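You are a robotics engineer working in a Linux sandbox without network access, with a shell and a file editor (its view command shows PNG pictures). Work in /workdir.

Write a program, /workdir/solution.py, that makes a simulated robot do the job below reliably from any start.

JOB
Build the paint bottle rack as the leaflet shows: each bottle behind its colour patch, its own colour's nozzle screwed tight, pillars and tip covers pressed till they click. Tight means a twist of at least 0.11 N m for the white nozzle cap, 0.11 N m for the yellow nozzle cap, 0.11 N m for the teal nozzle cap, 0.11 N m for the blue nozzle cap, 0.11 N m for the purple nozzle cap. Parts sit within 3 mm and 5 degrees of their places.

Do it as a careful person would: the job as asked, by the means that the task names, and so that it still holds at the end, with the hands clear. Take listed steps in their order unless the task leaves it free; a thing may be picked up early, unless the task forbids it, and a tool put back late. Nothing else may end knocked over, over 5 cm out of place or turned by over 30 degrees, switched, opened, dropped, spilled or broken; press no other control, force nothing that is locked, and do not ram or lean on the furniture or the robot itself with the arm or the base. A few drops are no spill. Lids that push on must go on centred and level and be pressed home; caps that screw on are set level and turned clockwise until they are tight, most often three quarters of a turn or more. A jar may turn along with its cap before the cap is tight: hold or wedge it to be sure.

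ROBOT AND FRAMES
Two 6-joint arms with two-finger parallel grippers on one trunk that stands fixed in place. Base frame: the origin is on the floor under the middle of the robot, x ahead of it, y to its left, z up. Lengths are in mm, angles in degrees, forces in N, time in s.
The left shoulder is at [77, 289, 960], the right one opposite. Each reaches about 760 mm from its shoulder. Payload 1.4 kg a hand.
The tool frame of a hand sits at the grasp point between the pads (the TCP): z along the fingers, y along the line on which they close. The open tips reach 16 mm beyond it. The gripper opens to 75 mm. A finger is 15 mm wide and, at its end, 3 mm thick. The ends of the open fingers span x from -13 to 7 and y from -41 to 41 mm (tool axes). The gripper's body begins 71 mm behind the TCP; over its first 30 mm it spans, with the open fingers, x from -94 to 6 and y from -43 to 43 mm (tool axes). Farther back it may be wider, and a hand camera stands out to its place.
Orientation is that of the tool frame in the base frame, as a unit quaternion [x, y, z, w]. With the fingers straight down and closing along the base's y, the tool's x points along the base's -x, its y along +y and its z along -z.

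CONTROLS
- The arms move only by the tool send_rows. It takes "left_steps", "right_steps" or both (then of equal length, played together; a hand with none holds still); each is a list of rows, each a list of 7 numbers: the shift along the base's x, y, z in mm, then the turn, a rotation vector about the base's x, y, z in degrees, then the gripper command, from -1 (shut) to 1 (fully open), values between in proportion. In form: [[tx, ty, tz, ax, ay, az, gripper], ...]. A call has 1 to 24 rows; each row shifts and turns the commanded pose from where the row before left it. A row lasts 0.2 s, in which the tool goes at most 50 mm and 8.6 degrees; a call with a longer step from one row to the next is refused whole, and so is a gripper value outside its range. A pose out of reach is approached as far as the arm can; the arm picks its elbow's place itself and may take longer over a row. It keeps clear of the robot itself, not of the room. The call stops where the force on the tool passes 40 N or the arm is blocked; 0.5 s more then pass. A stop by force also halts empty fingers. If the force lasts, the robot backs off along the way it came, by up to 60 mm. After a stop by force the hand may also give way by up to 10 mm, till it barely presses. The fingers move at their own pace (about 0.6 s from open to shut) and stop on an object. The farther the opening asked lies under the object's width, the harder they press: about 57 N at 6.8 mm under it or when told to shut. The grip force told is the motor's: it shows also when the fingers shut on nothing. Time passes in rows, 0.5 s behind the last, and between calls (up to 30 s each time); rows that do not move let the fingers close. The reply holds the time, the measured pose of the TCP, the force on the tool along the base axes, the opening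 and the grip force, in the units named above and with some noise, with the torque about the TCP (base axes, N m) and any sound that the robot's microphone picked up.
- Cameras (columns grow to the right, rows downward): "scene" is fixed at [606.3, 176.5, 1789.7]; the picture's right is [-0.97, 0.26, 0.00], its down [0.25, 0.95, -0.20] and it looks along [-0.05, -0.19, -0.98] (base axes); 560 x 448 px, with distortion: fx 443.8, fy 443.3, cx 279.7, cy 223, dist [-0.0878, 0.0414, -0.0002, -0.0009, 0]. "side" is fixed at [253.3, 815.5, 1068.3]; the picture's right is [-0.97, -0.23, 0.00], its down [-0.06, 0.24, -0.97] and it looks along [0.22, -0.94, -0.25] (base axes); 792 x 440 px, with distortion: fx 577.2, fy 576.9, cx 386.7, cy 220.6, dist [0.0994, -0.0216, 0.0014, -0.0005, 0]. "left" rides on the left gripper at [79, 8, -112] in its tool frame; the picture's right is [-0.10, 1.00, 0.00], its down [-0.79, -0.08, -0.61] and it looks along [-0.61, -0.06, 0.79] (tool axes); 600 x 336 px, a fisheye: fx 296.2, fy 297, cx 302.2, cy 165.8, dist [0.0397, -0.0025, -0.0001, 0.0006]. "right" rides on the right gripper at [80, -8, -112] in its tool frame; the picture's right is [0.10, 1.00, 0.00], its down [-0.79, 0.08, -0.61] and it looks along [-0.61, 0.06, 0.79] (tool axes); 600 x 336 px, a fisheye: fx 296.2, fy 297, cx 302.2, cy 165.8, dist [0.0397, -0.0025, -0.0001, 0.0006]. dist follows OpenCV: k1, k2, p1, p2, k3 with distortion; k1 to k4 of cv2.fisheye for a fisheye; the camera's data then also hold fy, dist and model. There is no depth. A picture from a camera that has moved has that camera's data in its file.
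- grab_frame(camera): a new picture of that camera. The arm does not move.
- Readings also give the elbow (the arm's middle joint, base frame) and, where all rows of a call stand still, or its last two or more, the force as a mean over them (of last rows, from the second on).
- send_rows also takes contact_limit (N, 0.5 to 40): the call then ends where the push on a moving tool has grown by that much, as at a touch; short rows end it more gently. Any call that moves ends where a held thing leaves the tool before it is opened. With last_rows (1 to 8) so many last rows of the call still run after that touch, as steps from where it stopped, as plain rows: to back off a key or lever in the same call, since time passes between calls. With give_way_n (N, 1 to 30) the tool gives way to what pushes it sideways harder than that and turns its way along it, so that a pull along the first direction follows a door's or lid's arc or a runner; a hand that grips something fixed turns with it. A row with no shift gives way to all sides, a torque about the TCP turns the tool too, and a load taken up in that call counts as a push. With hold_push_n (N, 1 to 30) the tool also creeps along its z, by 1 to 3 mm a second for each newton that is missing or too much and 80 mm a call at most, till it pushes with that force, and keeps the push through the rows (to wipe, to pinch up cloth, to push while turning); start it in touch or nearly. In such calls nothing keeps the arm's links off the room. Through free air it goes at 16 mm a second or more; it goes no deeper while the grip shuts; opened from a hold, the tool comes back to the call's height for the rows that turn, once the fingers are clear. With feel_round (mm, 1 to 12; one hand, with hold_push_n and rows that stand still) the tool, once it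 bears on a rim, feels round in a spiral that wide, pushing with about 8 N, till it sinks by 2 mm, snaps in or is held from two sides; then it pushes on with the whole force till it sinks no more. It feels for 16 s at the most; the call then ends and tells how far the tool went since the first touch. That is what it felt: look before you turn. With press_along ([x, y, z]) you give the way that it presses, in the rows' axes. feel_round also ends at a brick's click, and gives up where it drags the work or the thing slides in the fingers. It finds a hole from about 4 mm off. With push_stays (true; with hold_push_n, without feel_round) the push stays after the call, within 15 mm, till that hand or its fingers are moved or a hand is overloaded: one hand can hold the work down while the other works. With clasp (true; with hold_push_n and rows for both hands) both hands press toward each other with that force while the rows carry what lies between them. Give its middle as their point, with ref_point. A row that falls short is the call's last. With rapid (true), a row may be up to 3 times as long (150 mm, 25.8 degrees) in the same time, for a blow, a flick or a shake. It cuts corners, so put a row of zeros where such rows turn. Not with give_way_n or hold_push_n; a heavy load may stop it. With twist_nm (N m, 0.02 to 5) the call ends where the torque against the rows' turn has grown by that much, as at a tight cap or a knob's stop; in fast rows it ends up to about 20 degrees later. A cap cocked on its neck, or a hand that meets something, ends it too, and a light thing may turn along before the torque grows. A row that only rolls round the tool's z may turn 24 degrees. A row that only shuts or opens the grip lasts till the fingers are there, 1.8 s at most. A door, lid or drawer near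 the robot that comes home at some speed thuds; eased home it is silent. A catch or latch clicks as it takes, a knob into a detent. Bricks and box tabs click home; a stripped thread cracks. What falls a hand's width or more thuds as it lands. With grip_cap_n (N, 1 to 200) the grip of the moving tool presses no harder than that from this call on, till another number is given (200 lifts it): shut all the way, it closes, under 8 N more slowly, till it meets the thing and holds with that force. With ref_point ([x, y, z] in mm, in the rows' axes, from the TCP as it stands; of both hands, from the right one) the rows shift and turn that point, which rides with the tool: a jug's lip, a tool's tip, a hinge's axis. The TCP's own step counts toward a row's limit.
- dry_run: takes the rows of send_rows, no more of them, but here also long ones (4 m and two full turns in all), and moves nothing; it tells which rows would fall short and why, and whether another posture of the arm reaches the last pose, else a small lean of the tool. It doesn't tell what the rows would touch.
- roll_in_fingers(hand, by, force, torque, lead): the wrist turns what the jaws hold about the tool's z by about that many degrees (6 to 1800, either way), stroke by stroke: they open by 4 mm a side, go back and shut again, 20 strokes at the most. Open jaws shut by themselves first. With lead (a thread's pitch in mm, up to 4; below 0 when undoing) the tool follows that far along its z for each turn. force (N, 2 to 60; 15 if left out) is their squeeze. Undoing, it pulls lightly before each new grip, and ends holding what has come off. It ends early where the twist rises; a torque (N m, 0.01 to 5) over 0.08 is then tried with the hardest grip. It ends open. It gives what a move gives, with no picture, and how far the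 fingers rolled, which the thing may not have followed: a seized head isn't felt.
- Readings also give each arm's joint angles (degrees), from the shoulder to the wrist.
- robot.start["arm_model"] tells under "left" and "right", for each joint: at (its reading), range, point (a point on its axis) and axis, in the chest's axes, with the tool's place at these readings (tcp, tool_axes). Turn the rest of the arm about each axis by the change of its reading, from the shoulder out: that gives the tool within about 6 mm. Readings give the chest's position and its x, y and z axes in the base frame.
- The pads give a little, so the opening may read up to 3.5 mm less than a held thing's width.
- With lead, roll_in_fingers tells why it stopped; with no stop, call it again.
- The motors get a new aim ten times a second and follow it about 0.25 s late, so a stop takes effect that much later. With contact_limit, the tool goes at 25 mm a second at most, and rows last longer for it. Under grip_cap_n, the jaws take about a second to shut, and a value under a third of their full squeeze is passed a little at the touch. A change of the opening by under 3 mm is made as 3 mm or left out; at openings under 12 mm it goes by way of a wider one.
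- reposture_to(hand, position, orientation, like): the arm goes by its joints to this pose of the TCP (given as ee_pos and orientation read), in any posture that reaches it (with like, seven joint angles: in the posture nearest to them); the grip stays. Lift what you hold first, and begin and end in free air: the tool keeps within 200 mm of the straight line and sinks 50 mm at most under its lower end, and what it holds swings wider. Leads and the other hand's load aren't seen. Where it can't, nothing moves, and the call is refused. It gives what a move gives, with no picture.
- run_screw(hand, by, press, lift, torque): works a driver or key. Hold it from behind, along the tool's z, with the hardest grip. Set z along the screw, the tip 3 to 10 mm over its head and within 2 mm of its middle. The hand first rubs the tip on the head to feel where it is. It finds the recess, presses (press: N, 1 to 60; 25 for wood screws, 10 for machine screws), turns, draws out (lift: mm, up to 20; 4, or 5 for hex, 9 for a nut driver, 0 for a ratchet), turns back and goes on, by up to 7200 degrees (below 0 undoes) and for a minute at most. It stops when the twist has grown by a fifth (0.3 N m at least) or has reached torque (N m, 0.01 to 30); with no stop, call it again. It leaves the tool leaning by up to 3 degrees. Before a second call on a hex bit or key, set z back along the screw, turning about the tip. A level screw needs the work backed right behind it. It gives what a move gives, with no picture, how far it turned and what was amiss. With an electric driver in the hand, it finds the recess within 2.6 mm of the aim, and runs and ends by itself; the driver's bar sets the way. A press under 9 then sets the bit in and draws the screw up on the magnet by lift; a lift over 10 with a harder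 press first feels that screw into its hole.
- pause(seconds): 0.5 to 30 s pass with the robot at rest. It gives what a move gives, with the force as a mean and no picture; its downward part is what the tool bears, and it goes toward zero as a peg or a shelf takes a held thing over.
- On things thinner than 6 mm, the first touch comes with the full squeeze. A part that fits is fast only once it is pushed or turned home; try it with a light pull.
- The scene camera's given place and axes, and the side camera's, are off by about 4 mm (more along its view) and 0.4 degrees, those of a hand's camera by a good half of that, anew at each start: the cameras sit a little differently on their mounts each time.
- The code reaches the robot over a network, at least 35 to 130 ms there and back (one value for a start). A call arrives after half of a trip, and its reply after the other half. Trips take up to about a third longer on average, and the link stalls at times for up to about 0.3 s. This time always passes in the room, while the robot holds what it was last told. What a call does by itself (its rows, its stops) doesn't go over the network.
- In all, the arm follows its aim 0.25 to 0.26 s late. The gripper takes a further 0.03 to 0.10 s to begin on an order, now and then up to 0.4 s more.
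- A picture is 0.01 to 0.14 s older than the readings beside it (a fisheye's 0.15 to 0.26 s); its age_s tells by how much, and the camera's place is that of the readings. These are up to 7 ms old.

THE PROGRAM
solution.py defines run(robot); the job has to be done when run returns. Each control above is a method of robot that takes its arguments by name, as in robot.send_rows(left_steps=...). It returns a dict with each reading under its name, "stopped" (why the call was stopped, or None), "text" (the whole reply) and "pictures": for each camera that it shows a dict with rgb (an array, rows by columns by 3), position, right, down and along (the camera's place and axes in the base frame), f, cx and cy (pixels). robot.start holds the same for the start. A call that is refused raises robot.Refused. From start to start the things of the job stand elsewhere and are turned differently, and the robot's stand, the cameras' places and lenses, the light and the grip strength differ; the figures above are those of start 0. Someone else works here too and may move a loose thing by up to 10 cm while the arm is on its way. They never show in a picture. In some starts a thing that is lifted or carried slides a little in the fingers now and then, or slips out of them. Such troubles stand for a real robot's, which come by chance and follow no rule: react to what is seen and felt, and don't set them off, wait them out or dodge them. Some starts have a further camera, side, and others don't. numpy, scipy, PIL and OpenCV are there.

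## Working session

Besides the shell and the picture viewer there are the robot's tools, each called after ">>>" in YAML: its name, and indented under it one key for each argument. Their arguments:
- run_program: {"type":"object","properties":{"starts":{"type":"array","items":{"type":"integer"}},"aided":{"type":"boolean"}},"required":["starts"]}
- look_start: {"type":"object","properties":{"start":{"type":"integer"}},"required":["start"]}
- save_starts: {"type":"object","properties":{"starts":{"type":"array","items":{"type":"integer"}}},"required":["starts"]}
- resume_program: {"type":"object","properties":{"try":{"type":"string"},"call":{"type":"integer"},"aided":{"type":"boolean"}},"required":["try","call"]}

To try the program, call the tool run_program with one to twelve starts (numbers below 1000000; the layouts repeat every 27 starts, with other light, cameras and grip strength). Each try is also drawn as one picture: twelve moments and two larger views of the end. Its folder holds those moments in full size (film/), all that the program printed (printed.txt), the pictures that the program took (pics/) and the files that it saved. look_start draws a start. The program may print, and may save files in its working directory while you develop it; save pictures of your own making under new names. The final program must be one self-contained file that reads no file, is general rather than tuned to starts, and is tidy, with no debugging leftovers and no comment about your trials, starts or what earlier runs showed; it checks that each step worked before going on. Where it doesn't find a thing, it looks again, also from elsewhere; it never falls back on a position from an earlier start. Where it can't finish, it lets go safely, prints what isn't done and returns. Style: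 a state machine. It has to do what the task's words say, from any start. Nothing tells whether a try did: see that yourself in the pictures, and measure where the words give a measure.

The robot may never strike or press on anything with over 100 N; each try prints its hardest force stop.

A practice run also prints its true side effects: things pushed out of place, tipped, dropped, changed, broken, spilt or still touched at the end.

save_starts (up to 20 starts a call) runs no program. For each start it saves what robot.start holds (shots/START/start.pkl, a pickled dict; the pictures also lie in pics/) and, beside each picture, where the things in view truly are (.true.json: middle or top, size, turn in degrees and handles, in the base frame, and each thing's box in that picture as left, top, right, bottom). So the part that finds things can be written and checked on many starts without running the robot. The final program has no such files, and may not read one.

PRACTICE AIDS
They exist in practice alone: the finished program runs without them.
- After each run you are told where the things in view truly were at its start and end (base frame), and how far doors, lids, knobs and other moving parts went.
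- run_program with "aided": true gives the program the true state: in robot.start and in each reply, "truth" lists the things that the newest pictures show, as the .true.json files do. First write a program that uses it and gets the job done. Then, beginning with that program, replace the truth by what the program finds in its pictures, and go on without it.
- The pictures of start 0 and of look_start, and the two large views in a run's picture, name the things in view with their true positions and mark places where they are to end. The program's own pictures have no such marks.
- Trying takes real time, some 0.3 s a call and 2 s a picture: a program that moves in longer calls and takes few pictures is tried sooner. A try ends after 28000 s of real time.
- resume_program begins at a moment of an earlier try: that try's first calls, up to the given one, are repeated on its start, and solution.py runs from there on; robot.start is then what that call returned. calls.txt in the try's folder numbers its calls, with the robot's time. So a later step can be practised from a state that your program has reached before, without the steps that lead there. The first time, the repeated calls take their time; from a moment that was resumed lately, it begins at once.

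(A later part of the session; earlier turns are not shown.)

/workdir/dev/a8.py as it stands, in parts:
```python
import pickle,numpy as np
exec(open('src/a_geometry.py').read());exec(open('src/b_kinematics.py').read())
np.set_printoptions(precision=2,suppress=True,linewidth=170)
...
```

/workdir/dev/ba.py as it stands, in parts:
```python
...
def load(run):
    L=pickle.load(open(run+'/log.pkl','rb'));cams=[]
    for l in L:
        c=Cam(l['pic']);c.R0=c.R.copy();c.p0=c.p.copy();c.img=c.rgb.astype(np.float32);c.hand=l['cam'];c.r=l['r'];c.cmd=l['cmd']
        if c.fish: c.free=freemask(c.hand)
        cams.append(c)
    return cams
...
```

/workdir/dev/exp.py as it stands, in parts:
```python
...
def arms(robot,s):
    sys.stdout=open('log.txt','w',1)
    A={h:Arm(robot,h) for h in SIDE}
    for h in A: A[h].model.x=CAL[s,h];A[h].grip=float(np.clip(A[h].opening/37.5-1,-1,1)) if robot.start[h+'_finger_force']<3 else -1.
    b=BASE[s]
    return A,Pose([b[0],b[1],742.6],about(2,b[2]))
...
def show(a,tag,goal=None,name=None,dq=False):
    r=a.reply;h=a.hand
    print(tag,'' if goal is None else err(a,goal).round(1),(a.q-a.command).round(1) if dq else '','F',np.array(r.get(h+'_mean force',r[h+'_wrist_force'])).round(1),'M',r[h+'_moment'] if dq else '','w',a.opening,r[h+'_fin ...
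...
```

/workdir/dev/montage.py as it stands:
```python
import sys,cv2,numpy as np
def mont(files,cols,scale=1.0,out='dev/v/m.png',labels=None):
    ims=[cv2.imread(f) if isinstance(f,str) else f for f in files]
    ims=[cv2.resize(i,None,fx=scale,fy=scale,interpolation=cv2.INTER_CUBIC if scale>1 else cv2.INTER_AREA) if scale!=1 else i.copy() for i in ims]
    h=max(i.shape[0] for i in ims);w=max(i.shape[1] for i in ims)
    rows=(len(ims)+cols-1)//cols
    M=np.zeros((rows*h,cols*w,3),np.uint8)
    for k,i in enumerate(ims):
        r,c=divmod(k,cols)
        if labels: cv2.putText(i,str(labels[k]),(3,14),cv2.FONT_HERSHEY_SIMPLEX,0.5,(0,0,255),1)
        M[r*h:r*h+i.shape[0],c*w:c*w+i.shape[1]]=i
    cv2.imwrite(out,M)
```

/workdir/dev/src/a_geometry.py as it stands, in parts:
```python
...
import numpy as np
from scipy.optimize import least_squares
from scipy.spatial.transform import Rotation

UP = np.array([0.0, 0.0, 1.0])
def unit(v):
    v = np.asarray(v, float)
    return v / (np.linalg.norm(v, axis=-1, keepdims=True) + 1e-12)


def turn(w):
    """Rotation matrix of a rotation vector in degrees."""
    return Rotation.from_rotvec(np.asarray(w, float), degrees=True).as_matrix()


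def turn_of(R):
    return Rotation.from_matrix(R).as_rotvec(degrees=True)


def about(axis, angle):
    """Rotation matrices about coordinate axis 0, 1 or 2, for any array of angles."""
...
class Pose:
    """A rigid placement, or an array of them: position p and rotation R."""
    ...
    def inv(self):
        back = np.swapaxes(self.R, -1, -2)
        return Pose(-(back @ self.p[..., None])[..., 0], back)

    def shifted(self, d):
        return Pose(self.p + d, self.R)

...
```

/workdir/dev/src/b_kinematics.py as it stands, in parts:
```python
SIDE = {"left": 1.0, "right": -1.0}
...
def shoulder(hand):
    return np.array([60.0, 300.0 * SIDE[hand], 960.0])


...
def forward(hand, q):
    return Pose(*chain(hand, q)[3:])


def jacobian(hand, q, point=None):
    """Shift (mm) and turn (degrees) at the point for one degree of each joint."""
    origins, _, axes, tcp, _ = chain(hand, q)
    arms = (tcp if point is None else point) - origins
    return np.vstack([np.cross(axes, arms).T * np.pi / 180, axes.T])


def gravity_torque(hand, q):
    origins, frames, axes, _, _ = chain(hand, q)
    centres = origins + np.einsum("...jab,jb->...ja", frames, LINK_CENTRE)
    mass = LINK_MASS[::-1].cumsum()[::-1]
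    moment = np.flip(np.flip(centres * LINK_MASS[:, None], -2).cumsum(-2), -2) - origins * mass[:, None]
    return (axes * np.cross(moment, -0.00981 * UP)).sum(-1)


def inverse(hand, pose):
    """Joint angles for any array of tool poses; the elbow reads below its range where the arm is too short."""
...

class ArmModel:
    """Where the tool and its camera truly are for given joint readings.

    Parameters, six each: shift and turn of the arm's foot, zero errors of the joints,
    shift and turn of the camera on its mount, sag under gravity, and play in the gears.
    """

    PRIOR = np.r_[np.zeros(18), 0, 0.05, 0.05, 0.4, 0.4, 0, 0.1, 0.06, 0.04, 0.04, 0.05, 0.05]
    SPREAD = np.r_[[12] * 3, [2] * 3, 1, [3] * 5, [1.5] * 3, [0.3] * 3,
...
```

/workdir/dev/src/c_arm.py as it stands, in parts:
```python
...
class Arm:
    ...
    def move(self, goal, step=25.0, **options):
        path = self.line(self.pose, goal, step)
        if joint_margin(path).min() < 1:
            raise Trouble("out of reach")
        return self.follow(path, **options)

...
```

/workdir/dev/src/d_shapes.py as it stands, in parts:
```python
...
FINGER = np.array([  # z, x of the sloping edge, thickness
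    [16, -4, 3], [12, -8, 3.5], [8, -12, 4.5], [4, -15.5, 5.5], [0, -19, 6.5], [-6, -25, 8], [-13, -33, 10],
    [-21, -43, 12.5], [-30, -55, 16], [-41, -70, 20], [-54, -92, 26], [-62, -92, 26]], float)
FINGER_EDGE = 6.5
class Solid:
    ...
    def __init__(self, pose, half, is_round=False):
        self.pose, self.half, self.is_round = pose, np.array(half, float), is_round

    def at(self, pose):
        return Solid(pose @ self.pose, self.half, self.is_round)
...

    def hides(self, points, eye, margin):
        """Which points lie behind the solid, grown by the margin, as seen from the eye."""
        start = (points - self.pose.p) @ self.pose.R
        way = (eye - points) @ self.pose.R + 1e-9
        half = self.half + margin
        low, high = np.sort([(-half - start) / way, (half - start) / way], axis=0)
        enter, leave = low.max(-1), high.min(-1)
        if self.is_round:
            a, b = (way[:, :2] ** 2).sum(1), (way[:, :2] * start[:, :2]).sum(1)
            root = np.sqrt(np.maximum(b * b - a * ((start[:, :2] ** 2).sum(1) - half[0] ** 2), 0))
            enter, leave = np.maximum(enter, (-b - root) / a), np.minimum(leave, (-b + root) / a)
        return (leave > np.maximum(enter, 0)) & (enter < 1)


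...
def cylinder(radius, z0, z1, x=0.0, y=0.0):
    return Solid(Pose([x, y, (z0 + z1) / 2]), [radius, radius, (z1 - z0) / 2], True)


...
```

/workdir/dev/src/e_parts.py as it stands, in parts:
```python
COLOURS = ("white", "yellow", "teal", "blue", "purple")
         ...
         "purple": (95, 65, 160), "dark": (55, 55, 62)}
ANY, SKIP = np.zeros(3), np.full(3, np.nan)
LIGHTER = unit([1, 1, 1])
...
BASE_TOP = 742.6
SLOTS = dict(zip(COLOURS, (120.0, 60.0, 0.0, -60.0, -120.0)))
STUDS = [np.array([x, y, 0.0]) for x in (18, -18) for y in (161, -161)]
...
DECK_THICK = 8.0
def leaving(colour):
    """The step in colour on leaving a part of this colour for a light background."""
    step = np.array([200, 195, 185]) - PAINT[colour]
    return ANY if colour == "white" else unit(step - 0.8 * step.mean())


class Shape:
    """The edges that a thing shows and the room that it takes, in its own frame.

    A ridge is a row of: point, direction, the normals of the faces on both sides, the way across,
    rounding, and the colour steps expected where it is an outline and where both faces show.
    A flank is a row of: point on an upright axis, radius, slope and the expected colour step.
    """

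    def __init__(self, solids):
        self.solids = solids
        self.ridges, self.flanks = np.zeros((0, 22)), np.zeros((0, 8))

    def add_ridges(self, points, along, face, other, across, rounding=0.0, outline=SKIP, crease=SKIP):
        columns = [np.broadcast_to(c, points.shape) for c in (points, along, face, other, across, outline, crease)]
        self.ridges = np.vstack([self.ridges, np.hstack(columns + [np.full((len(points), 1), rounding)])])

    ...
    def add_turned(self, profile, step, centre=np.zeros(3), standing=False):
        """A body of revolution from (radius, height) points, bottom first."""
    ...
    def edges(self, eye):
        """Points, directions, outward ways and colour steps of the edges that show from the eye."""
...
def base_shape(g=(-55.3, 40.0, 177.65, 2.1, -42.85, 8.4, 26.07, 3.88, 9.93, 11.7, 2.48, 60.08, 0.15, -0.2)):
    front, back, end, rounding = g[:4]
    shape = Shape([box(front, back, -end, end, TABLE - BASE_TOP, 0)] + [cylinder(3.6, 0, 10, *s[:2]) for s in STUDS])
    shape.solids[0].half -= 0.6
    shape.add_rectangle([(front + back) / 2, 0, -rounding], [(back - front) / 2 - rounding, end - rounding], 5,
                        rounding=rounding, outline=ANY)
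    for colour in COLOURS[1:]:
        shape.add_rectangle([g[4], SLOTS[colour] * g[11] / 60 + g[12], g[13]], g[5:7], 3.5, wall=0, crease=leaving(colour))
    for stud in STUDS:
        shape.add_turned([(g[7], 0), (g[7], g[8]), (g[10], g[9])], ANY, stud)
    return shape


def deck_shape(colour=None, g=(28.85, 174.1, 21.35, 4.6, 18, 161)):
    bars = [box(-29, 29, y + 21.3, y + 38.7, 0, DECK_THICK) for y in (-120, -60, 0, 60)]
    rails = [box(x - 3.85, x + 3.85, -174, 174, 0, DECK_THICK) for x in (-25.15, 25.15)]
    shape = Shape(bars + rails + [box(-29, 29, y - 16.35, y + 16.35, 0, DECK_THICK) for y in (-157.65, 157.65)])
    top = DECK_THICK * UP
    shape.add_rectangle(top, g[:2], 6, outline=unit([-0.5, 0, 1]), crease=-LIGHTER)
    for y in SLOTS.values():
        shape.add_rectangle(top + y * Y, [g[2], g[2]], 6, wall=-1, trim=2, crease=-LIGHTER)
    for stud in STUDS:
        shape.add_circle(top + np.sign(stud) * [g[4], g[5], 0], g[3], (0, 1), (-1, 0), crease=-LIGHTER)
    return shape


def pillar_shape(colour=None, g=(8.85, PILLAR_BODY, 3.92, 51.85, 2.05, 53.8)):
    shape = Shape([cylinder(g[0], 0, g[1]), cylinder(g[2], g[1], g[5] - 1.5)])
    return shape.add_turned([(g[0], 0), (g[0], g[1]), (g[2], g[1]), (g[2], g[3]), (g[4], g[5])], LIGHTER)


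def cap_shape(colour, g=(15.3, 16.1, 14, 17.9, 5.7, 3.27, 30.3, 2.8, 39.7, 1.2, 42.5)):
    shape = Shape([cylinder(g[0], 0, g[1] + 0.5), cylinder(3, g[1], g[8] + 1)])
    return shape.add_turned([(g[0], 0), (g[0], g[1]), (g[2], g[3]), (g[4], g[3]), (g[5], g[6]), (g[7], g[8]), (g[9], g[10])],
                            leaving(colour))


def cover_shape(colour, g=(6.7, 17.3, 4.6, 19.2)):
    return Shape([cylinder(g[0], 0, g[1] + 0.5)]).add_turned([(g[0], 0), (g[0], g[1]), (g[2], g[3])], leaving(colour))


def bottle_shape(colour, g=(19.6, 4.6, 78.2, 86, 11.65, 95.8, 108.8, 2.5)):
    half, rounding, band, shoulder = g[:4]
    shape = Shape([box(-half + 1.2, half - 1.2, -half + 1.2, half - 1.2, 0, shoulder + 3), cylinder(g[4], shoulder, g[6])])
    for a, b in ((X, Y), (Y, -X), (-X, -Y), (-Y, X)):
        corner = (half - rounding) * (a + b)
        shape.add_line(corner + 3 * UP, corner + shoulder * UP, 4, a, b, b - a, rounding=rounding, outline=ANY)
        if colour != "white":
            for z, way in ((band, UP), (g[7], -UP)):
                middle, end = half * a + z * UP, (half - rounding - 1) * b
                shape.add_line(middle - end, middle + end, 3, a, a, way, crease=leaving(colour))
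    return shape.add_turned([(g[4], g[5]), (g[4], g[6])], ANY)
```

```bash
cd /workdir/dev/src; python3 - <<'E'
s=open('a_geometry.py').read()
s=s.replace("from scipy.optimize import least_squares\n","")
s+='''

def stepped(x):
    """The poses reached by small steps: three shifts in mm, then three turns in degrees."""
    return Pose((turn(x[..., 3:] / 2) @ x[..., :3, None])[..., 0], turn(x[..., 3:]))


def carry(pose):
    """The matrix that tells a small step of a frame in the axes in which its pose is given."""
    return np.block([[pose.R, np.radians(np.cross(pose.p, pose.R.T).T)], [np.zeros((3, 3)), pose.R]])


def scatter(pose, spreads, axes):
    """The covariance of a frame's steps, from spreads along and about other axes."""
    root = carry(pose.inv() @ axes) * spreads
    return root @ root.T
'''
open('a_geometry.py','w').write(s)
open('aa_belief.py','w').write('''class Belief:
    """A Kalman filter over the poses of all frames and the errors of the arms."""

    def __init__(self):
        self.frames, self.covariance = [], np.zeros((0, 0))

    def enrol(self, frame, size):
        self.frames.append(frame)
        self.covariance = np.pad(self.covariance, (0, size))
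        return slice(len(self.covariance) - size, len(self.covariance))

    def sensitivity(self, frame, observer=None):
        """How each unknown moves a frame as seen from another one."""
        H, back = np.zeros((6, len(self.covariance))), frame.pose.inv()
        for sign, link in ((1, frame), (-1, observer)):
            while link is not None:
                H[:, link.slot] += sign * carry(back @ link.pose) @ link.motion()
                link = link.parent
        return H

    def between(self, frame, observer=None):
        H = self.sensitivity(frame, observer)
        return H @ self.covariance @ H.T

    def update(self, frame, observer, information, pull, trust=True):
        """Take in a measurement of a frame from an observer; without trust only the estimates move."""
        H = self.sensitivity(frame, observer)
        shared = self.covariance @ H.T
        gain = shared @ np.linalg.inv(np.eye(6) + information @ H @ shared)
        if trust:
            gained = gain @ information @ shared.T
            self.covariance -= (gained + gained.T) / 2
        change = gain @ pull
        for other in self.frames:
            other.adjust(change[other.slot])


class Frame:
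    """A frame that rides on its parent, or stands in the room, at a pose that is known only roughly."""

    def __init__(self, belief, local, parent=None, spreads=0.0, size=6):
        self.belief, self.local, self.parent = belief, local, parent
        self.slot = belief.enrol(self, size)
        self.restart(np.eye(size) * np.square(spreads))

    @property
    def pose(self):
        return self.local if self.parent is None else self.parent.pose @ self.local

    def motion(self):
        return np.eye(6)

    def adjust(self, change):
        if change.any():
            self.local = self.local @ stepped(change)

    def restart(self, covariance):
        everything = self.belief.covariance
        everything[self.slot] = everything[:, self.slot] = 0
        everything[self.slot, self.slot] = covariance

    def loosen(self, spreads, axes):
        self.belief.covariance[self.slot, self.slot] += scatter(self.pose, spreads, axes)
''')
s=open('b_kinematics.py').read()
s=s[:s.index('class ArmModel')]+'''class ArmModel(Frame):
    """The tool's true frame for given joint readings, and the camera that rides on it.

    Each joint has an error of its zero, a sag under gravity, play in its gears, and a rest that drifts with the posture.
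    """

    EXPECTED = np.array([[0] * 6, [0, 0.05, 0.05, 0.4, 0.4, 0], [0.1, 0.06, 0.04, 0.04, 0.05, 0.05], [0] * 6])
    SPREADS = np.array([[1, 3, 3, 3, 3, 3], [0.01, 0.04, 0.04, 0.1, 0.15, 0.01], [0.03] * 6, [0.08, 0.08, 0.08, 0.12, 0.12, 0.12]])
    FOOT_SPREADS = [12, 12, 12, 2, 2, 2]
    MOUNT_SPREADS = [1.5, 1.5, 2.5, 0.3, 0.3, 0.3]

    def __init__(self, belief, hand):
        s = SIDE[hand]
        self.hand, self.errors = hand, self.EXPECTED.copy()
        self.q, self.play = np.zeros(6), np.zeros(6)
        foot = Frame(belief, Pose(shoulder(hand)), None, self.FOOT_SPREADS)
        super().__init__(belief, Pose(), foot, self.SPREADS.ravel(), self.SPREADS.size)
        view = np.array([[-0.0975 * s, -0.7873, -0.6089], [0.9953, -0.077 * s, -0.0597 * s], [0, -0.6118, 0.791]])
        self.mount = Pose([79.5, 7.7 * s, -112.4], Rotation.from_matrix(view).as_matrix())
        self.camera = Frame(belief, self.mount, self, self.MOUNT_SPREADS)

    def causes(self, q):
        return np.stack(np.broadcast_arrays(1.0, gravity_torque(self.hand, q), self.play, 1.0), -2)

    def bend(self, q):
        return (self.causes(q) * self.errors).sum(-2)

    def from_foot(self, q):
        return forward(self.hand, q + self.bend(q)).shifted(-shoulder(self.hand))

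    def tools(self, q):
        return self.parent.pose @ self.from_foot(q)

    def joints(self, pose):
        """Joint readings at which the tool truly has this pose."""
        bent = inverse(self.hand, (self.parent.pose.inv() @ pose).shifted(shoulder(self.hand)))
        return bent - self.bend(bent - self.errors[0])

    def stand(self, q, play):
        """Take new readings; the farther the joints went, the less is known of the drift."""
        kept = np.exp(-np.linalg.norm(q - self.q) / 40 - 0.15 * np.minimum(abs(q - self.q), 1))
        drift, covariance = np.arange(self.slot.stop - 6, self.slot.stop), self.belief.covariance
        covariance[drift] *= kept[:, None]
        covariance[:, drift] *= kept
        covariance[drift, drift] += (1 - kept ** 2) * self.SPREADS[-1] ** 2
        self.errors[-1] *= kept
        self.q, self.play = q, play
        self.local = self.from_foot(q)

    def motion(self):
        J = np.kron(np.eye(2), self.local.R.T) @ jacobian(self.hand, self.q + self.bend(self.q))
        return np.hstack([J * cause for cause in self.causes(self.q)])

    def adjust(self, change):
        self.errors = self.errors + change.reshape(-1, 6)
        self.local = self.from_foot(self.q)
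'''
open('b_kinematics.py','w').write(s)

s=open('d_shapes.py').read()
s=s.replace('''    def hides(self''','''    def corners(self):
        ring = about(2, np.arange(0, 360, 30))[:, :, 0] if self.is_round else np.array([[1, 1, 0], [1, -1, 0], [-1, 1, 0], [-1, -1, 0]])
        return self.pose(np.vstack([ring - UP, ring + UP]) * self.half)

    def hides(self''')
open('d_shapes.py','w').write(s)

s=open('e_parts.py').read()
s=s.replace('''ANY, SKIP =''','''TINTS = COLOURS + ("dark", "wood")
ANY, SKIP =''')
s=s.replace('''    """The edges that a thing shows and the room that it takes, in its own frame.
''','''    """The edges and colours that a thing shows and the room that it takes, in its own frame.
''').replace('''the expected colour step.
    """''','''the expected colour step.
    A spot is a row of: point on the surface, its normal and the number of its tint.
    """''')
s=s.replace("self.ridges, self.flanks = np.zeros((0, 22)), np.zeros((0, 8))\n",'''self.ridges, self.flanks, self.spots = np.zeros((0, 22)), np.zeros((0, 8)), np.zeros((0, 7))

    def add_spots(self, tint, xs, ys, zs, normal=UP, copies=1):
        """A grid of spots, and copies of it turned evenly about the upright axis."""
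        points = np.array(list(itertools.product(xs, ys, zs)), float)
        for R in about(2, np.arange(copies) * 360 / copies):
            rest = np.tile(np.r_[R @ unit(normal), TINTS.index(tint)], (len(points), 1))
            self.spots = np.vstack([self.spots, np.hstack([points @ R.T, rest])])
        return self
''')
s=s.replace("""crease=leaving(colour))
    for stud in STUDS:
        shape.add_turned""","""crease=leaving(colour))
        shape.add_spots(colour, g[4] + np.array([-5, 5]), SLOTS[colour] + np.linspace(-22, 22, 4), [0])
    for stud in STUDS:
        shape.add_turned""")
s=s.replace("""(0, 1), (-1, 0), crease=-LIGHTER)
    return shape""","""(0, 1), (-1, 0), crease=-LIGHTER)
    shape.add_spots("wood", [-25, 25], range(-120, 121, 30), [DECK_THICK])
    return shape.add_spots("wood", [-10, 10], [26, 34, 86, 94, 147, 158, 169], [DECK_THICK], copies=2)""")
s=s.replace("""    return shape.add_turned([(g[0], 0), (g[0], g[1]), (g[2], g[1])""","""    shape.add_spots("dark", [7.5], [0], np.linspace(2, 40, 5), X, 10).add_spots("dark", [2], [0], [45, 48, 51], X, 5)
    return shape.add_turned([(g[0], 0), (g[0], g[1]), (g[2], g[1])""")
s=s.replace("""    return shape.add_turned([(g[0], 0), (g[0], g[1]), (g[2], g[3]), (g[4]""","""    shape.add_spots(colour, [14], [0], [2, 8, 15], X, 14).add_spots(colour, [10], [0], [17], UP, 8)
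    shape.add_spots(colour, [1.5], [0], [23, 29, 34, 39], X, 5)
    return shape.add_turned([(g[0], 0), (g[0], g[1]), (g[2], g[3]), (g[4]""")
s=s.replace("""    return Shape([cylinder(g[0], 0, g[1] + 0.5)]).add_turned""","""    shape = Shape([cylinder(g[0], 0, g[1] + 0.5)])
    shape.add_spots(colour, [5.6], [0], np.linspace(1.3, 17, 4), X, 10).add_spots(colour, [3], [0], [18.2], UP, 5)
    return shape.add_turned""")
s=s.replace("""    return shape.add_turned([(g[4], g[5])""","""    shape.add_spots(colour, [19], [-14, 0, 14], [7, 20, 74], X, 4).add_spots("white", [18], [-13, 0, 13], [87], [1, 0, 1], 4)
    return shape.add_turned([(g[4], g[5])""")
open('e_parts.py','w').write(s)

open('f_sight.py','w').write('''HUES = {"yellow": 52, "teal": 186, "blue": 218, "purple": 256}
NOISE = np.random.default_rng(0).normal(size=(1500, 6))


def ramp(value, low, high):
    return np.clip((value - low) / (high - low), 0, 1)


class View:
    """A picture, the frame of its camera, and the part of it that the camera's own hand leaves free."""

    def __init__(self, picture, camera, opening=None):
        self.rgb = picture["rgb"].astype(np.float32)
        self.focal = np.array([picture["f"], picture["fy"]])
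        self.centre = np.array([picture["cx"], picture["cy"]])
        self.distortion, self.is_fisheye = picture["dist"], picture["model"] == "fisheye"
        self.camera, self.pose, self.opening = camera, camera.pose, opening
        free = np.pad(np.ones(np.array(self.rgb.shape[:2]) - 2, np.uint8), 1)
        for corners in [] if opening is None else hand_hulls(opening):
            self.blank(free, camera.local.inv()(corners))
        self.room = cv2.distanceTransform(free, cv2.DIST_L2, 3)
        self.tints, self.open = self.find_tints(), ramp(self.room, 2, 3)

    def pixels(self, local):
        """Where points in the camera's frame show."""
        across = np.hypot(local[..., :1], local[..., 1:2]) + 1e-9
        angle = np.arctan2(across, local[..., 2:])
        if self.is_fisheye:
            bent = angle * np.polyval([*self.distortion[::-1], 1], np.minimum(angle, 1.5) ** 2)
        else:
            flat = np.tan(np.minimum(angle, 0.9))
            bent = flat * np.polyval([*self.distortion[1::-1], 1], flat ** 2)
        return local[..., :2] / across * bent * self.focal + self.centre

    def project(self, points):
        return self.pixels(self.pose.inv()(points))

    def blank(self, mask, local):
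        cv2.fillConvexPoly(mask, cv2.convexHull(self.pixels(local).round().astype(np.int32)), 0)

    def sample(self, image, pixels):
        return cv2.remap(image, pixels.astype(np.float32), None, cv2.INTER_LINEAR)

    def find_tints(self):
        """For each pixel and tint, how well they agree, from 0 to 1."""
        hue, saturation, value = cv2.split(cv2.cvtColor(cv2.GaussianBlur(self.rgb, (0, 0), 0.7), cv2.COLOR_RGB2HSV))
        tints = {name: ramp(abs(hue - HUES[name]), 20, 12) * ramp(saturation, 0.15, 0.3) * ramp(value, 15, 35) for name in HUES}
        tints["yellow"] *= ramp(saturation, 0.35, 0.5)
        tints["wood"] = ramp(abs(hue - 26), 16, 10) * ramp(saturation, 0.22, 0.32) * ramp(value, 60, 90)
        tints["white"] = ramp(saturation, 0.16, 0.08) * ramp(value, 90, 130)
        tints["dark"] = ramp(value, 140, 100) * ramp(saturation, 0.45, 0.3)
        return (255 * np.stack([tints[name] for name in TINTS])).astype(np.uint8)

    def agreement(self, spots, poses):
        """For an array of poses of a shape: how many of its spots show their tint, and how many show at all."""
        local = self.pose.inv() @ poses
        facing = (unit(local.inv().p[:, None] - spots[:, :3]) * spots[:, 3:6]).sum(-1) > 0.15
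        at = np.clip(self.pixels(local(spots[:, :3])).round(), 0, np.array(self.room.shape[::-1]) - 1).astype(int)
        shown = facing * self.open[at[..., 1], at[..., 0]]
        return (shown * self.tints[spots[:, 6].astype(int), at[..., 1], at[..., 0]]).sum(1) / 255, shown.sum(1)

    def unhidden(self, points, solids, margin=1.0):
        free = np.ones(len(points), bool)
        if len(points):
            middle = points.mean(0)
            size, sight = np.linalg.norm(points - middle, axis=1).max(), self.pose.p - middle
            for solid in solids:
                offset = solid.pose.p - middle
                aside = offset - sight * np.clip(offset @ sight / (sight @ sight), 0, 1)
                if aside @ aside < (size + solid.size + margin) ** 2:
                    free &= ~solid.hides(points, self.pose.p, margin)
        return free


def hand_hulls(opening):
    """Corners of convex pieces that fill what a hand's camera sees of the hand, in tool axes."""
    hulls = [[[x, y, z] for x in (-94, 9) for y in np.linspace(-46, 46, 7) for z in (-62, -88)]]
    for side, pair in itertools.product((-1, 1), zip(FINGER, np.vstack([FINGER[1:], [-88, -92, 26]]))):
        hulls.append([[x, side * (opening / 2 + y), z] for z, back, thick in pair for x in (back, FINGER_EDGE) for y in (0, thick)])
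    return hulls


def likeness(views, spots, poses, doubt=3.0):
    """The share of a shape's spots that show their tint in the pictures, for an array of poses."""
    agreeing, shown = np.sum([view.agreement(spots, poses) for view in views], 0)
    return (agreeing + 0.2 * doubt) / (shown + doubt)


def hunt(score, mean, root, count, rounds=4):
    """Search by sampling for the best score under a unit normal prior; tells the best point and the spread left."""
    for i in range(rounds):
        trials = np.vstack([mean, mean + np.roll(NOISE[:count], i, 1) @ root.T])
        best = trials[np.argsort(0.5 * (trials ** 2).sum(1) - score(trials))[:24]]
        mean, root = best[:12].mean(0), np.linalg.cholesky(1.5 * np.cov(best.T) + 1e-8 * np.eye(6))
    return best[0], root


class Edges:
    """The edges that a shape should show in a picture, and the steps in colour that lie across them."""

    def __init__(self, view, shape, pose, solids, reach, is_own=False):
        local = view.pose.inv() @ pose
        points, along, out, steps = shape.edges(local.inv().p)
        room = view.room + 5 * is_own
        at = view.pixels(local(points))
        keep = view.sample(room, at[None])[0] > 3 if len(at) else np.zeros(0, bool)
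        keep[keep] = view.unhidden(pose(points[keep]), solids)
        points, along, out, steps, self.at = (a[keep] for a in (points, along, out, steps, at))
        moves = np.stack([view.pixels(local(points + 0.1 * e)) - self.at for e in np.eye(3)], 1) / 0.1
        tangent = unit(np.einsum("nk,nkc->nc", along, moves))
        self.normal = tangent[:, ::-1] * [-1, 1]
        self.normal *= np.sign(np.einsum("nk,nkc,nc->n", out, moves, self.normal))[:, None]
        gradient = np.einsum("nkc,nc->nk", moves, self.normal)
        self.slope = np.hstack([gradient, np.radians(np.cross(points, gradient))])
        offsets = np.arange(-reach - 1.5, reach + 1.6, 0.5)
        self.strength = np.zeros((0, len(offsets) - 4))
        if len(points):
            grid = self.at[:, None] + offsets[:, None] * self.normal[:, None]
            profile = sum(view.sample(view.rgb, grid + t * tangent[:, None]) for t in (-1, 0, 1)) / 3
            rise = profile[:, 4:] + profile[:, 3:-1] - profile[:, 1:-3] - profile[:, :-4]
            strength = np.where(steps.any(1)[:, None], np.einsum("nkc,nc->nk", rise, steps), np.linalg.norm(rise, axis=2))
            self.strength = np.maximum(strength, 0) * (view.sample(room, grid[:, 2:-2]) > 2)


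class Match:
    """Lays a shape on its colours and edges in some pictures, near where it is expected.

    The covariance is that of steps of the shape's frame from there; the solids may hide it.
    """

    def __init__(self, views, shape, pose, covariance, solids, is_own=False):
        values, vectors = np.linalg.eigh(covariance)
        root = vectors * np.sqrt(np.maximum(values, 0))

        def edges_at(point, reach):
            self.pose = pose @ stepped(root @ point)
            self.edges = [Edges(view, shape, self.pose, solids, reach, is_own) for view in views]
            return np.vstack([e.slope for e in self.edges]), np.vstack([e.strength for e in self.edges])

        point, spread = np.zeros(6), np.eye(6)
        slope, strength = edges_at(point, 8)
        self.expected, self.count, self.support, self.surprise = len(slope), 0, 0.0, 0.0
        if self.expected < 8:
            return
        self.blur = np.sqrt(((slope @ root) ** 2).sum(1).mean())
        if self.blur > 2.5 and len(shape.spots):
            point, spread = hunt(lambda trials: 30 * likeness(views, shape.spots, pose @ stepped(trials @ root.T)),
                                 point, 1.3 * spread, 1500 if self.blur > 10 else 200)
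            slope, strength = edges_at(point, 8)
        if self.blur > 0.7 and len(slope):
            evidence, start = strength / (strength.max(1, keepdims=True) + 25), point

            def score(trials):
                index = np.clip(2 * (trials - start) @ (slope @ root).T + 17.5, 0, 34).astype(int)
                return 25 * evidence[np.arange(len(slope)), index].mean(1)

            point, _ = hunt(score, point, spread, 400)
        for reach in (2.5, 1.5, 1.5):
            slope, strength = edges_at(point, reach)
            point = self.settle(point, root, slope, strength, reach)
        self.step, self.surprise = root @ point, point @ point
        self.pose = pose @ stepped(self.step)

    def settle(self, point, root, slope, strength, reach):
        """Least squares on the nearest clear edges; blur and glare may make the whole outline swell or shrink a little."""
        before, peak, after = strength[:, :-2], strength[:, 1:-1], strength[:, 2:]
        offsets = np.arange(-reach, reach + 0.1, 0.5)
        valid = (peak >= before) & (peak >= after) & (peak > 16)
        index = np.arange(len(peak)), (valid * np.sqrt(peak) * np.exp(-0.5 * (offsets / reach) ** 2)).argmax(1)
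        self.shift = offsets[index[1]] + 0.25 * (before - after)[index] / ((before + after - 2 * peak)[index] - 1e-6)
        self.found = valid[index]
        slope = np.c_[slope, np.full(len(slope), 0.3)][self.found]
        shift = self.shift[self.found] + slope[:, :6] @ root @ point
        A, x = np.c_[slope[:, :6] @ root, slope[:, 6]], np.r_[point, 0]
        for scale in np.geomspace(reach / 1.5, reach / 3.5, 5):
            weight = 8 / np.sqrt(len(A) + 4) / (1 + ((shift - A @ x) / scale) ** 2)
            x = np.linalg.solve(A.T @ (weight[:, None] * A) + np.eye(7), A.T @ (weight * shift))
        information, pull = slope.T @ (weight[:, None] * slope), slope.T @ (weight * shift)
        share = information[:6, 6] / (information[6, 6] + 1)
        self.information, self.pull = information[:6, :6] - np.outer(share, information[6, :6]), pull[:6] - share * pull[6]
        self.swell = 0.3 * x[6]
        self.expected, self.count = len(peak), int((abs(shift - A @ x) < 0.8).sum())
        self.support = self.count / max(self.expected, 1)
        return x[:6]
''')
s=open('d_shapes.py').read()
s=s.replace("np.array(half, float), is_round\n","np.array(half, float), is_round\n        self.size = np.sqrt(self.half @ self.half)\n")
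open('d_shapes.py','w').write(s)
E
cd /workdir; cat > dev/lib.py <<'E'
import pickle,glob,time,sys,json,os,numpy as np
sys.path.insert(0,'/workdir/dev')
from montage import mont
for f in sorted(glob.glob('/workdir/dev/src/[%s]*_*.py'%os.environ.get('MODS','a-y')),key=lambda f:os.path.basename(f).split('_')[0]): exec(compile(open(f).read(),f,'exec'))
np.set_printoptions(precision=2,suppress=True,linewidth=200)
def alltruth(s):
    T=[]
    for f in glob.glob('/workdir/shots/%d/pics/*.true.json'%s):
        for t in json.load(open(f))['things']:
            if not any(u['name']==t['name'] and u['centre']==t['centre'] for u in T): T.append(t)
    return T
DATA={int(f.split('start')[1].split('/')[0]):f for f in sorted(glob.glob('/workdir/runs/02[5-7]_start*/views.pkl'))}
def picture(v,matches=(),box_=None,sc=2,gamma=.75,shapes=()):
    x0,y0,w,h=box_ or (0,0,v.rgb.shape[1],v.rgb.shape[0])
    im=cv2.resize((255*(v.rgb[y0:y0+h,x0:x0+w,::-1]/255.)**gamma).astype(np.uint8),None,fx=sc,fy=sc,interpolation=cv2.INTER_CUBIC)
    def dots(uv,col,r=7):
        for u in (uv-[x0,y0]+.5)*sc-.5:
            if abs(u).max()<3000: cv2.circle(im,tuple((u*8).astype(int)),r,col,-1,cv2.LINE_AA,3)
    for m,ok in matches:
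        e=m.edges[0]
        if hasattr(m,'found') and len(m.found)==len(e.at): dots((e.at+m.shift[:,None]*e.normal)[m.found],(0,255,0),9)
        dots(e.at,(0,0,255) if ok else (255,0,255))
    for shape,pose in shapes: dots(Edges(v,shape,pose,[],1).at,(255,128,0))
    return im
E
cat > dev/d2.py <<'E'
import os;os.environ['MODS']='abdef'
exec(open('/workdir/dev/lib.py').read())
def read_pose(p): return Pose(p['position'],Rotation.from_matrix(np.array([p['right'],p['down'],p['along']]).T).as_matrix())
def flat(x,y,z,yaw): 
    x,y,yaw=np.broadcast_arrays(x,y,yaw);return Pose(np.stack([x,y,0*x+z],-1),about(2,yaw))
def wide(views,shape,z):
    g=np.mgrid[200:760:8,-220:220:16,-12:13:6].reshape(3,-1).astype(float);P=flat(g[0],g[1],z,g[2])
    sc=likeness(views,shape.spots,P,8);return P[sc.argmax()],sc.max()
def calib(s,show=False):
    D=pickle.load(open(DATA[s],'rb'));bel=Belief();M={h:ArmModel(bel,h) for h in SIDE}
    scene=Frame(bel,read_pose(D[0]['pic']),None,[3,3,5,.35,.35,.35]);base=deck=None;bs,ds=base_shape(),deck_shape();V=[];out=[];ims=[]
    for d in D:
        if d['cam']=='scene': v=View(d['pic'],scene)
        else:
            m=M[d['cam']];a=d['arms'][d['cam']];m.stand(a['q'],a['play']);v=View(d['pic'],m.camera,75)
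        v.d=d;V.append(v)
        if base is None:
            if d['cam']=='scene': continue
            p,sc=wide([v],bs,BASE_TOP);out.append('B%.2f'%sc);base=Frame(bel,p,None,[30,30,0,0,0,4])
            m=Match([v],bs,p,scatter(p,[6,6,20,3,3,2],p),[]);out.append('s%.2f'%m.support)
            base.local=p
            x=np.r_[(p.inv()@m.pose).p,turn_of((p.inv()@m.pose).R)];bel.update(base,v.camera,m.information,m.pull,False)
        ms=[]
        for k in range(3):
            v.pose=v.camera.pose
            m=Match([v],bs,base.pose,bel.between(base,v.camera),[])
            ok=m.support>.55 and m.count>20
            if k==0: out.append('%s%.0f/%.2f'%(d['cam'][0],getattr(m,'blur',-1),m.support)+('' if ok else '!'))
            if not ok: break
            last=m.blur<6 or k==2 or np.linalg.norm(m.step[3:])<.7
            bel.update(base,v.camera,m.information,m.pull,last)
            if last: break
        v.pose=v.camera.pose;v.ms=[(m,ok)]
    print(s,base.pose.p,' '.join(out))
    return bel,M,base,V
if __name__=='__main__':
  for s in map(int,sys.argv[1:]) if sys.argv[1:] else DATA:
    t=time.time();bel,M,base,V=calib(s);print('   %.1fs'%(time.time()-t),[(M[h].errors[0].round(1),M[h].parent.local.p-shoulder(h)) for h in M])
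E
python3 dev/d2.py
```

```text
1 [484.3   74.07 742.6 ] B0.59 s0.69 r40/0.94 r4/0.91 r1/0.95 r1/0.94 r3/0.99 r2/0.96 r1/0.96 r1/0.98 r2/1.00 r2/1.00 r2/0.96 r1/0.98 r1/0.96 r1/0.98 r1/0.95 l35/0.96 l3/0.96 l1/0.94 l1/0.94 l3/0.96 l2/0.88 l1/0.88 l1/0.94 l2/0.91 l1/0.96 l2/0.86 l1/0.92 l1/0.91 l1/0.86 l1/0.99 s4/0.99
   1.1s [(array([-0.2, -0.6, -0.4,  1.8, -3.5, -3.3]), array([ 0.63,  3.96, -2.77])), (array([ 0. ,  0.3,  0. , -0.6, -0.7,  1.6]), array([-4.86, -0.1 , -2.61]))]
0 [582.94  21.93 742.6 ] B0.67 s0.95 r37/0.95 r3/0.99 r1/0.93 r1/0.97 r3/0.98 r2/0.98 r1/0.94 r1/0.98 r2/0.99 r2/0.98 r2/0.97 r1/0.95 r1/0.95 l34/0.96 l2/1.00 l1/0.99 l1/1.00 l3/0.98 l2/0.96 l1/0.94 l1/0.98 l2/0.96 l2/0.97 l2/0.20! l1/0.98 l1/0.94 s5/1.00
   0.9s [(array([-0. ,  0.6, -1. ,  5.8, -0.2, -1. ]), array([13.12,  0.24, -7.36])), (array([-0.1,  0. ,  0.2, -1.1, -1.6, -2.7]), array([-8.76,  0.74,  1.22]))]
10 [634.2   70.66 742.6 ] B0.56 s0.97 r37/0.99 r5/0.96 r1/0.96 r1/0.96 r3/0.97 r2/0.98 r1/0.96 r1/0.97 r2/0.99 r2/0.98 r2/1.00 r1/0.93 r1/0.94 l33/0.91 l3/0.99 l1/1.00 l1/0.99 l4/0.92 l2/0.95 l1/0.93 l1/0.94 l2/0.89 l2/0.98 l2/0.97 l1/0.84 l1/0.95 s5/1.00
   0.8s [(array([-0.1,  1.2, -0.6,  3.5,  0.7, -6.3]), array([ 5.86, -8.99, -4.52])), (array([ 0.2,  0.8,  0.1,  0.5,  2.2, -1.8]), array([0.82, 1.16, 3.71]))]
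11 [642.41 -78.74 742.6 ] B0.41 s0.71 r36/0.94 r4/0.99 r1/0.97 r1/0.98 r3/0.97 r2/0.94 r1/0.97 r1/0.94 r2/0.99 r2/0.98 r2/0.94 r1/0.95 r1/0.96 l35/0.95 l4/0.98 l1/0.96 l1/0.99 l3/0.91 l2/0.92 l1/0.90 l1/0.92 l2/0.90 l2/0.95 l2/0.95 l1/0.95 l1/0.96 s5/0.97
   0.8s [(array([-0.1,  0.6,  0.1, -0.9, -0.6, -2.8]), array([-0.46, -2.34,  3.97])), (array([ 0.1,  0.4, -0.9, -3.7,  0.5, -0.9]), array([-15.39,  -1.97,   1.03]))]
13 [487.02  20.21 742.6 ] B0.65 s0.93 r40/0.93 r5/1.00 r1/0.99 r1/0.99 r2/0.97 r2/0.96 r1/0.93 r1/0.95 r2/0.98 r2/0.93 r2/1.00 r1/0.94 r1/0.95 l35/0.94 l3/0.96 l1/0.95 l1/0.96 l3/0.97 l2/0.87 l1/0.86 l1/0.86 l2/0.97 l2/0.98 l2/0.95 l1/0.98 l1/0.93 s5/0.99
   0.8s [(array([ 0.1,  0.4, -0.3,  3.5,  2.3,  0.7]), array([11.17, -2.8 , -3.8 ])), (array([ 0. ,  0.1, -0.1, -0.9, -0.4, -0.2]), array([-4.45, -1.65, -0.88]))]
17 [534.73  21.54 742.6 ] B0.73 s0.92 r39/0.92 r5/0.98 r1/0.99 r1/0.98 r3/0.98 r2/0.97 r1/0.95 r1/0.94 r2/0.98 r2/0.92 r2/0.99 r1/0.94 r1/0.95 l35/0.97 l2/0.98 l1/0.91 l1/0.98 l4/0.82 l2/0.95 l1/0.92 l1/0.93 l2/0.83 l2/0.95 l2/0.98 l1/0.95 l1/0.94 s5/1.00
   0.8s [(array([-0. ,  1. , -0.4,  2.6,  0.3, -1.8]), array([ 5.44, -2.26, -1.27])), (array([-0. ,  0.6, -0.6, -1.3, -1.6, -0.3]), array([-9.21, -2.63, -2.19]))]
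2 [641.63  28.69 742.6 ] B0.57 s0.97 r36/0.98 r4/0.99 r1/0.98 r1/0.98 r3/0.96 r2/0.96 r1/0.97 r1/0.97 r2/0.94 r2/0.96 r2/0.96 r1/0.95 r1/0.95 l33/0.94 l3/1.00 l1/0.98 l1/0.98 l4/0.95 l2/0.96 l1/0.95 l1/0.95 l2/0.95 l2/0.97 l2/0.95 l1/0.98 l1/0.95 s5/0.99
   0.8s [(array([-0.1,  0.6, -0.4, -2.7, -0.9, -0.8]), array([-11.94,   4.66,   0.65])), (array([ 0.1,  0.8,  0.5, -0.6,  0.6,  1.7]), array([5.8 , 3.99, 8.15]))]
20 [542.6  -79.88 742.6 ] B0.56 s0.97 r38/0.97 r3/0.95 r1/0.96 r1/0.94 r4/0.98 r2/0.97 r1/0.96 r1/0.99 r2/0.97 r2/0.96 r2/0.97 r1/0.90 r1/0.94 l34/0.97 l4/1.00 l1/1.00 l1/1.00 l2/0.97 l2/0.97 l1/0.92 l1/0.95 l2/0.95 l2/0.98 l2/0.97 l1/0.98 l1/0.93 s5/0.97
   0.8s [(array([-0.1,  0.7, -0.6, -1.2, -0.5,  4.4]), array([-4.63,  1.93, -3.4 ])), (array([-0. ,  0.5, -0. ,  0.9, -0.6, -1.8]), array([ 8.1 , -0.28, -3.71]))]
25 [585.27 -85.15 742.6 ] B0.63 s0.96 r37/0.96 r4/0.99 r1/1.00 r1/0.99 r3/0.98 r2/0.98 r1/0.97 r1/0.97 r2/0.98 r2/0.99 r2/0.94 r1/0.94 r1/0.95 l35/0.94 l5/0.99 l1/1.00 l1/1.00 l2/0.76 l2/0.80 l1/0.79 l1/0.79 l2/0.85 l2/0.90 l2/0.88 l1/0.82 l1/0.88 s5/0.99
   0.9s [(array([-0.1,  1.7, -1.2,  3.6, -0.4, -4.8]), array([12.16, -6.26,  4.65])), (array([-0.2, -0. , -0.6, -0.6, -1.9,  0. ]), array([-9.18, -4.2 , -2.43]))]
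3 [538.14  18.64 742.6 ] B0.67 s0.95 r39/0.94 r4/0.95 r1/0.94 r1/0.95 r3/0.95 r2/0.96 r1/0.95 r1/0.95 r2/0.98 r2/0.91 r2/0.97 r1/0.91 r1/0.94 l35/0.97 l2/0.98 l1/1.00 l1/1.00 l3/0.95 l2/0.97 l1/0.96 l1/0.95 l2/0.99 l2/0.97 l2/0.97 l1/0.98 l1/0.96 s5/0.97
   0.9s [(array([ 0.2,  0.1, -0.9, -3.4,  1.5, -3.2]), array([-16.41,  -0.71,  -3.89])), (array([-0.1,  0.6, -0.2,  1.4, -1. , -1.4]), array([ 2.88,  3.27, -0.37]))]
5 [490.94  23.54 742.6 ] B0.78 s0.94 r39/0.94 r3/0.95 r1/0.96 r1/0.96 r3/0.95 r2/0.98 r1/0.97 r1/0.98 r2/0.99 r2/0.96 r2/0.99 r1/0.92 r1/0.95 l35/0.93 l2/0.99 l1/0.97 l1/0.99 l3/0.96 l3/0.96 l1/0.97 l1/0.96 l2/0.86 l2/0.96 l2/0.97 l1/0.97 l1/0.96 s5/0.99
   0.9s [(array([ 0.1,  0.5, -0.7, -2.2,  1.4,  0.6]), array([-9.1 ,  4.28, -0.09])), (array([-0. ,  0.2, -0.5,  0.8, -0.2,  0.8]), array([ 3.19,  3.28, -3.17]))]
7 [583.71 -23.83 742.6 ] B0.51 s0.93 r37/0.93 r3/0.99 r1/0.99 r1/1.00 r3/0.97 r2/0.97 r1/0.97 r1/0.98 r2/1.00 r2/0.98 r2/0.95 r1/0.95 r1/0.95 l34/1.00 l4/1.00 l1/0.99 l1/0.99 l3/0.96 l2/0.96 l1/0.94 l1/0.96 l2/0.97 l2/0.96 l2/0.99 l1/0.96 l1/0.96 s4/0.95
   0.9s [(array([-0. ,  0.3,  0.2,  1.9,  0.7, -0.1]), array([ 1.54,  2.67, -0.67])), (array([-0. ,  0.5,  0.2, -1.6, -1.7,  1.5]), array([-8.13,  0.48,  0.98]))]
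8 [581.88 -83.09 742.6 ] B0.59 s0.94 r36/0.94 r3/0.99 r1/0.94 r1/1.00 r4/0.94 r2/0.97 r1/0.97 r1/0.96 r2/0.98 r2/0.97 r2/0.97 r1/0.92 r1/0.95 l34/0.91 l4/1.00 l1/0.96 l1/0.97 l3/0.68 l2/0.65 l1/0.84 l1/0.90 l2/0.91 l2/0.94 l2/0.96 l1/0.88 l1/0.94 s4/0.99
   0.9s [(array([ 0. ,  0.4, -0.4, -2.6,  1. , -0.1]), array([-18.84,  -4.96,   4.83])), (array([ 0. , -0.1, -0.3,  2.8, -0.5, -2.1]), array([ 5.1 , -4.22, -1.21]))]
```

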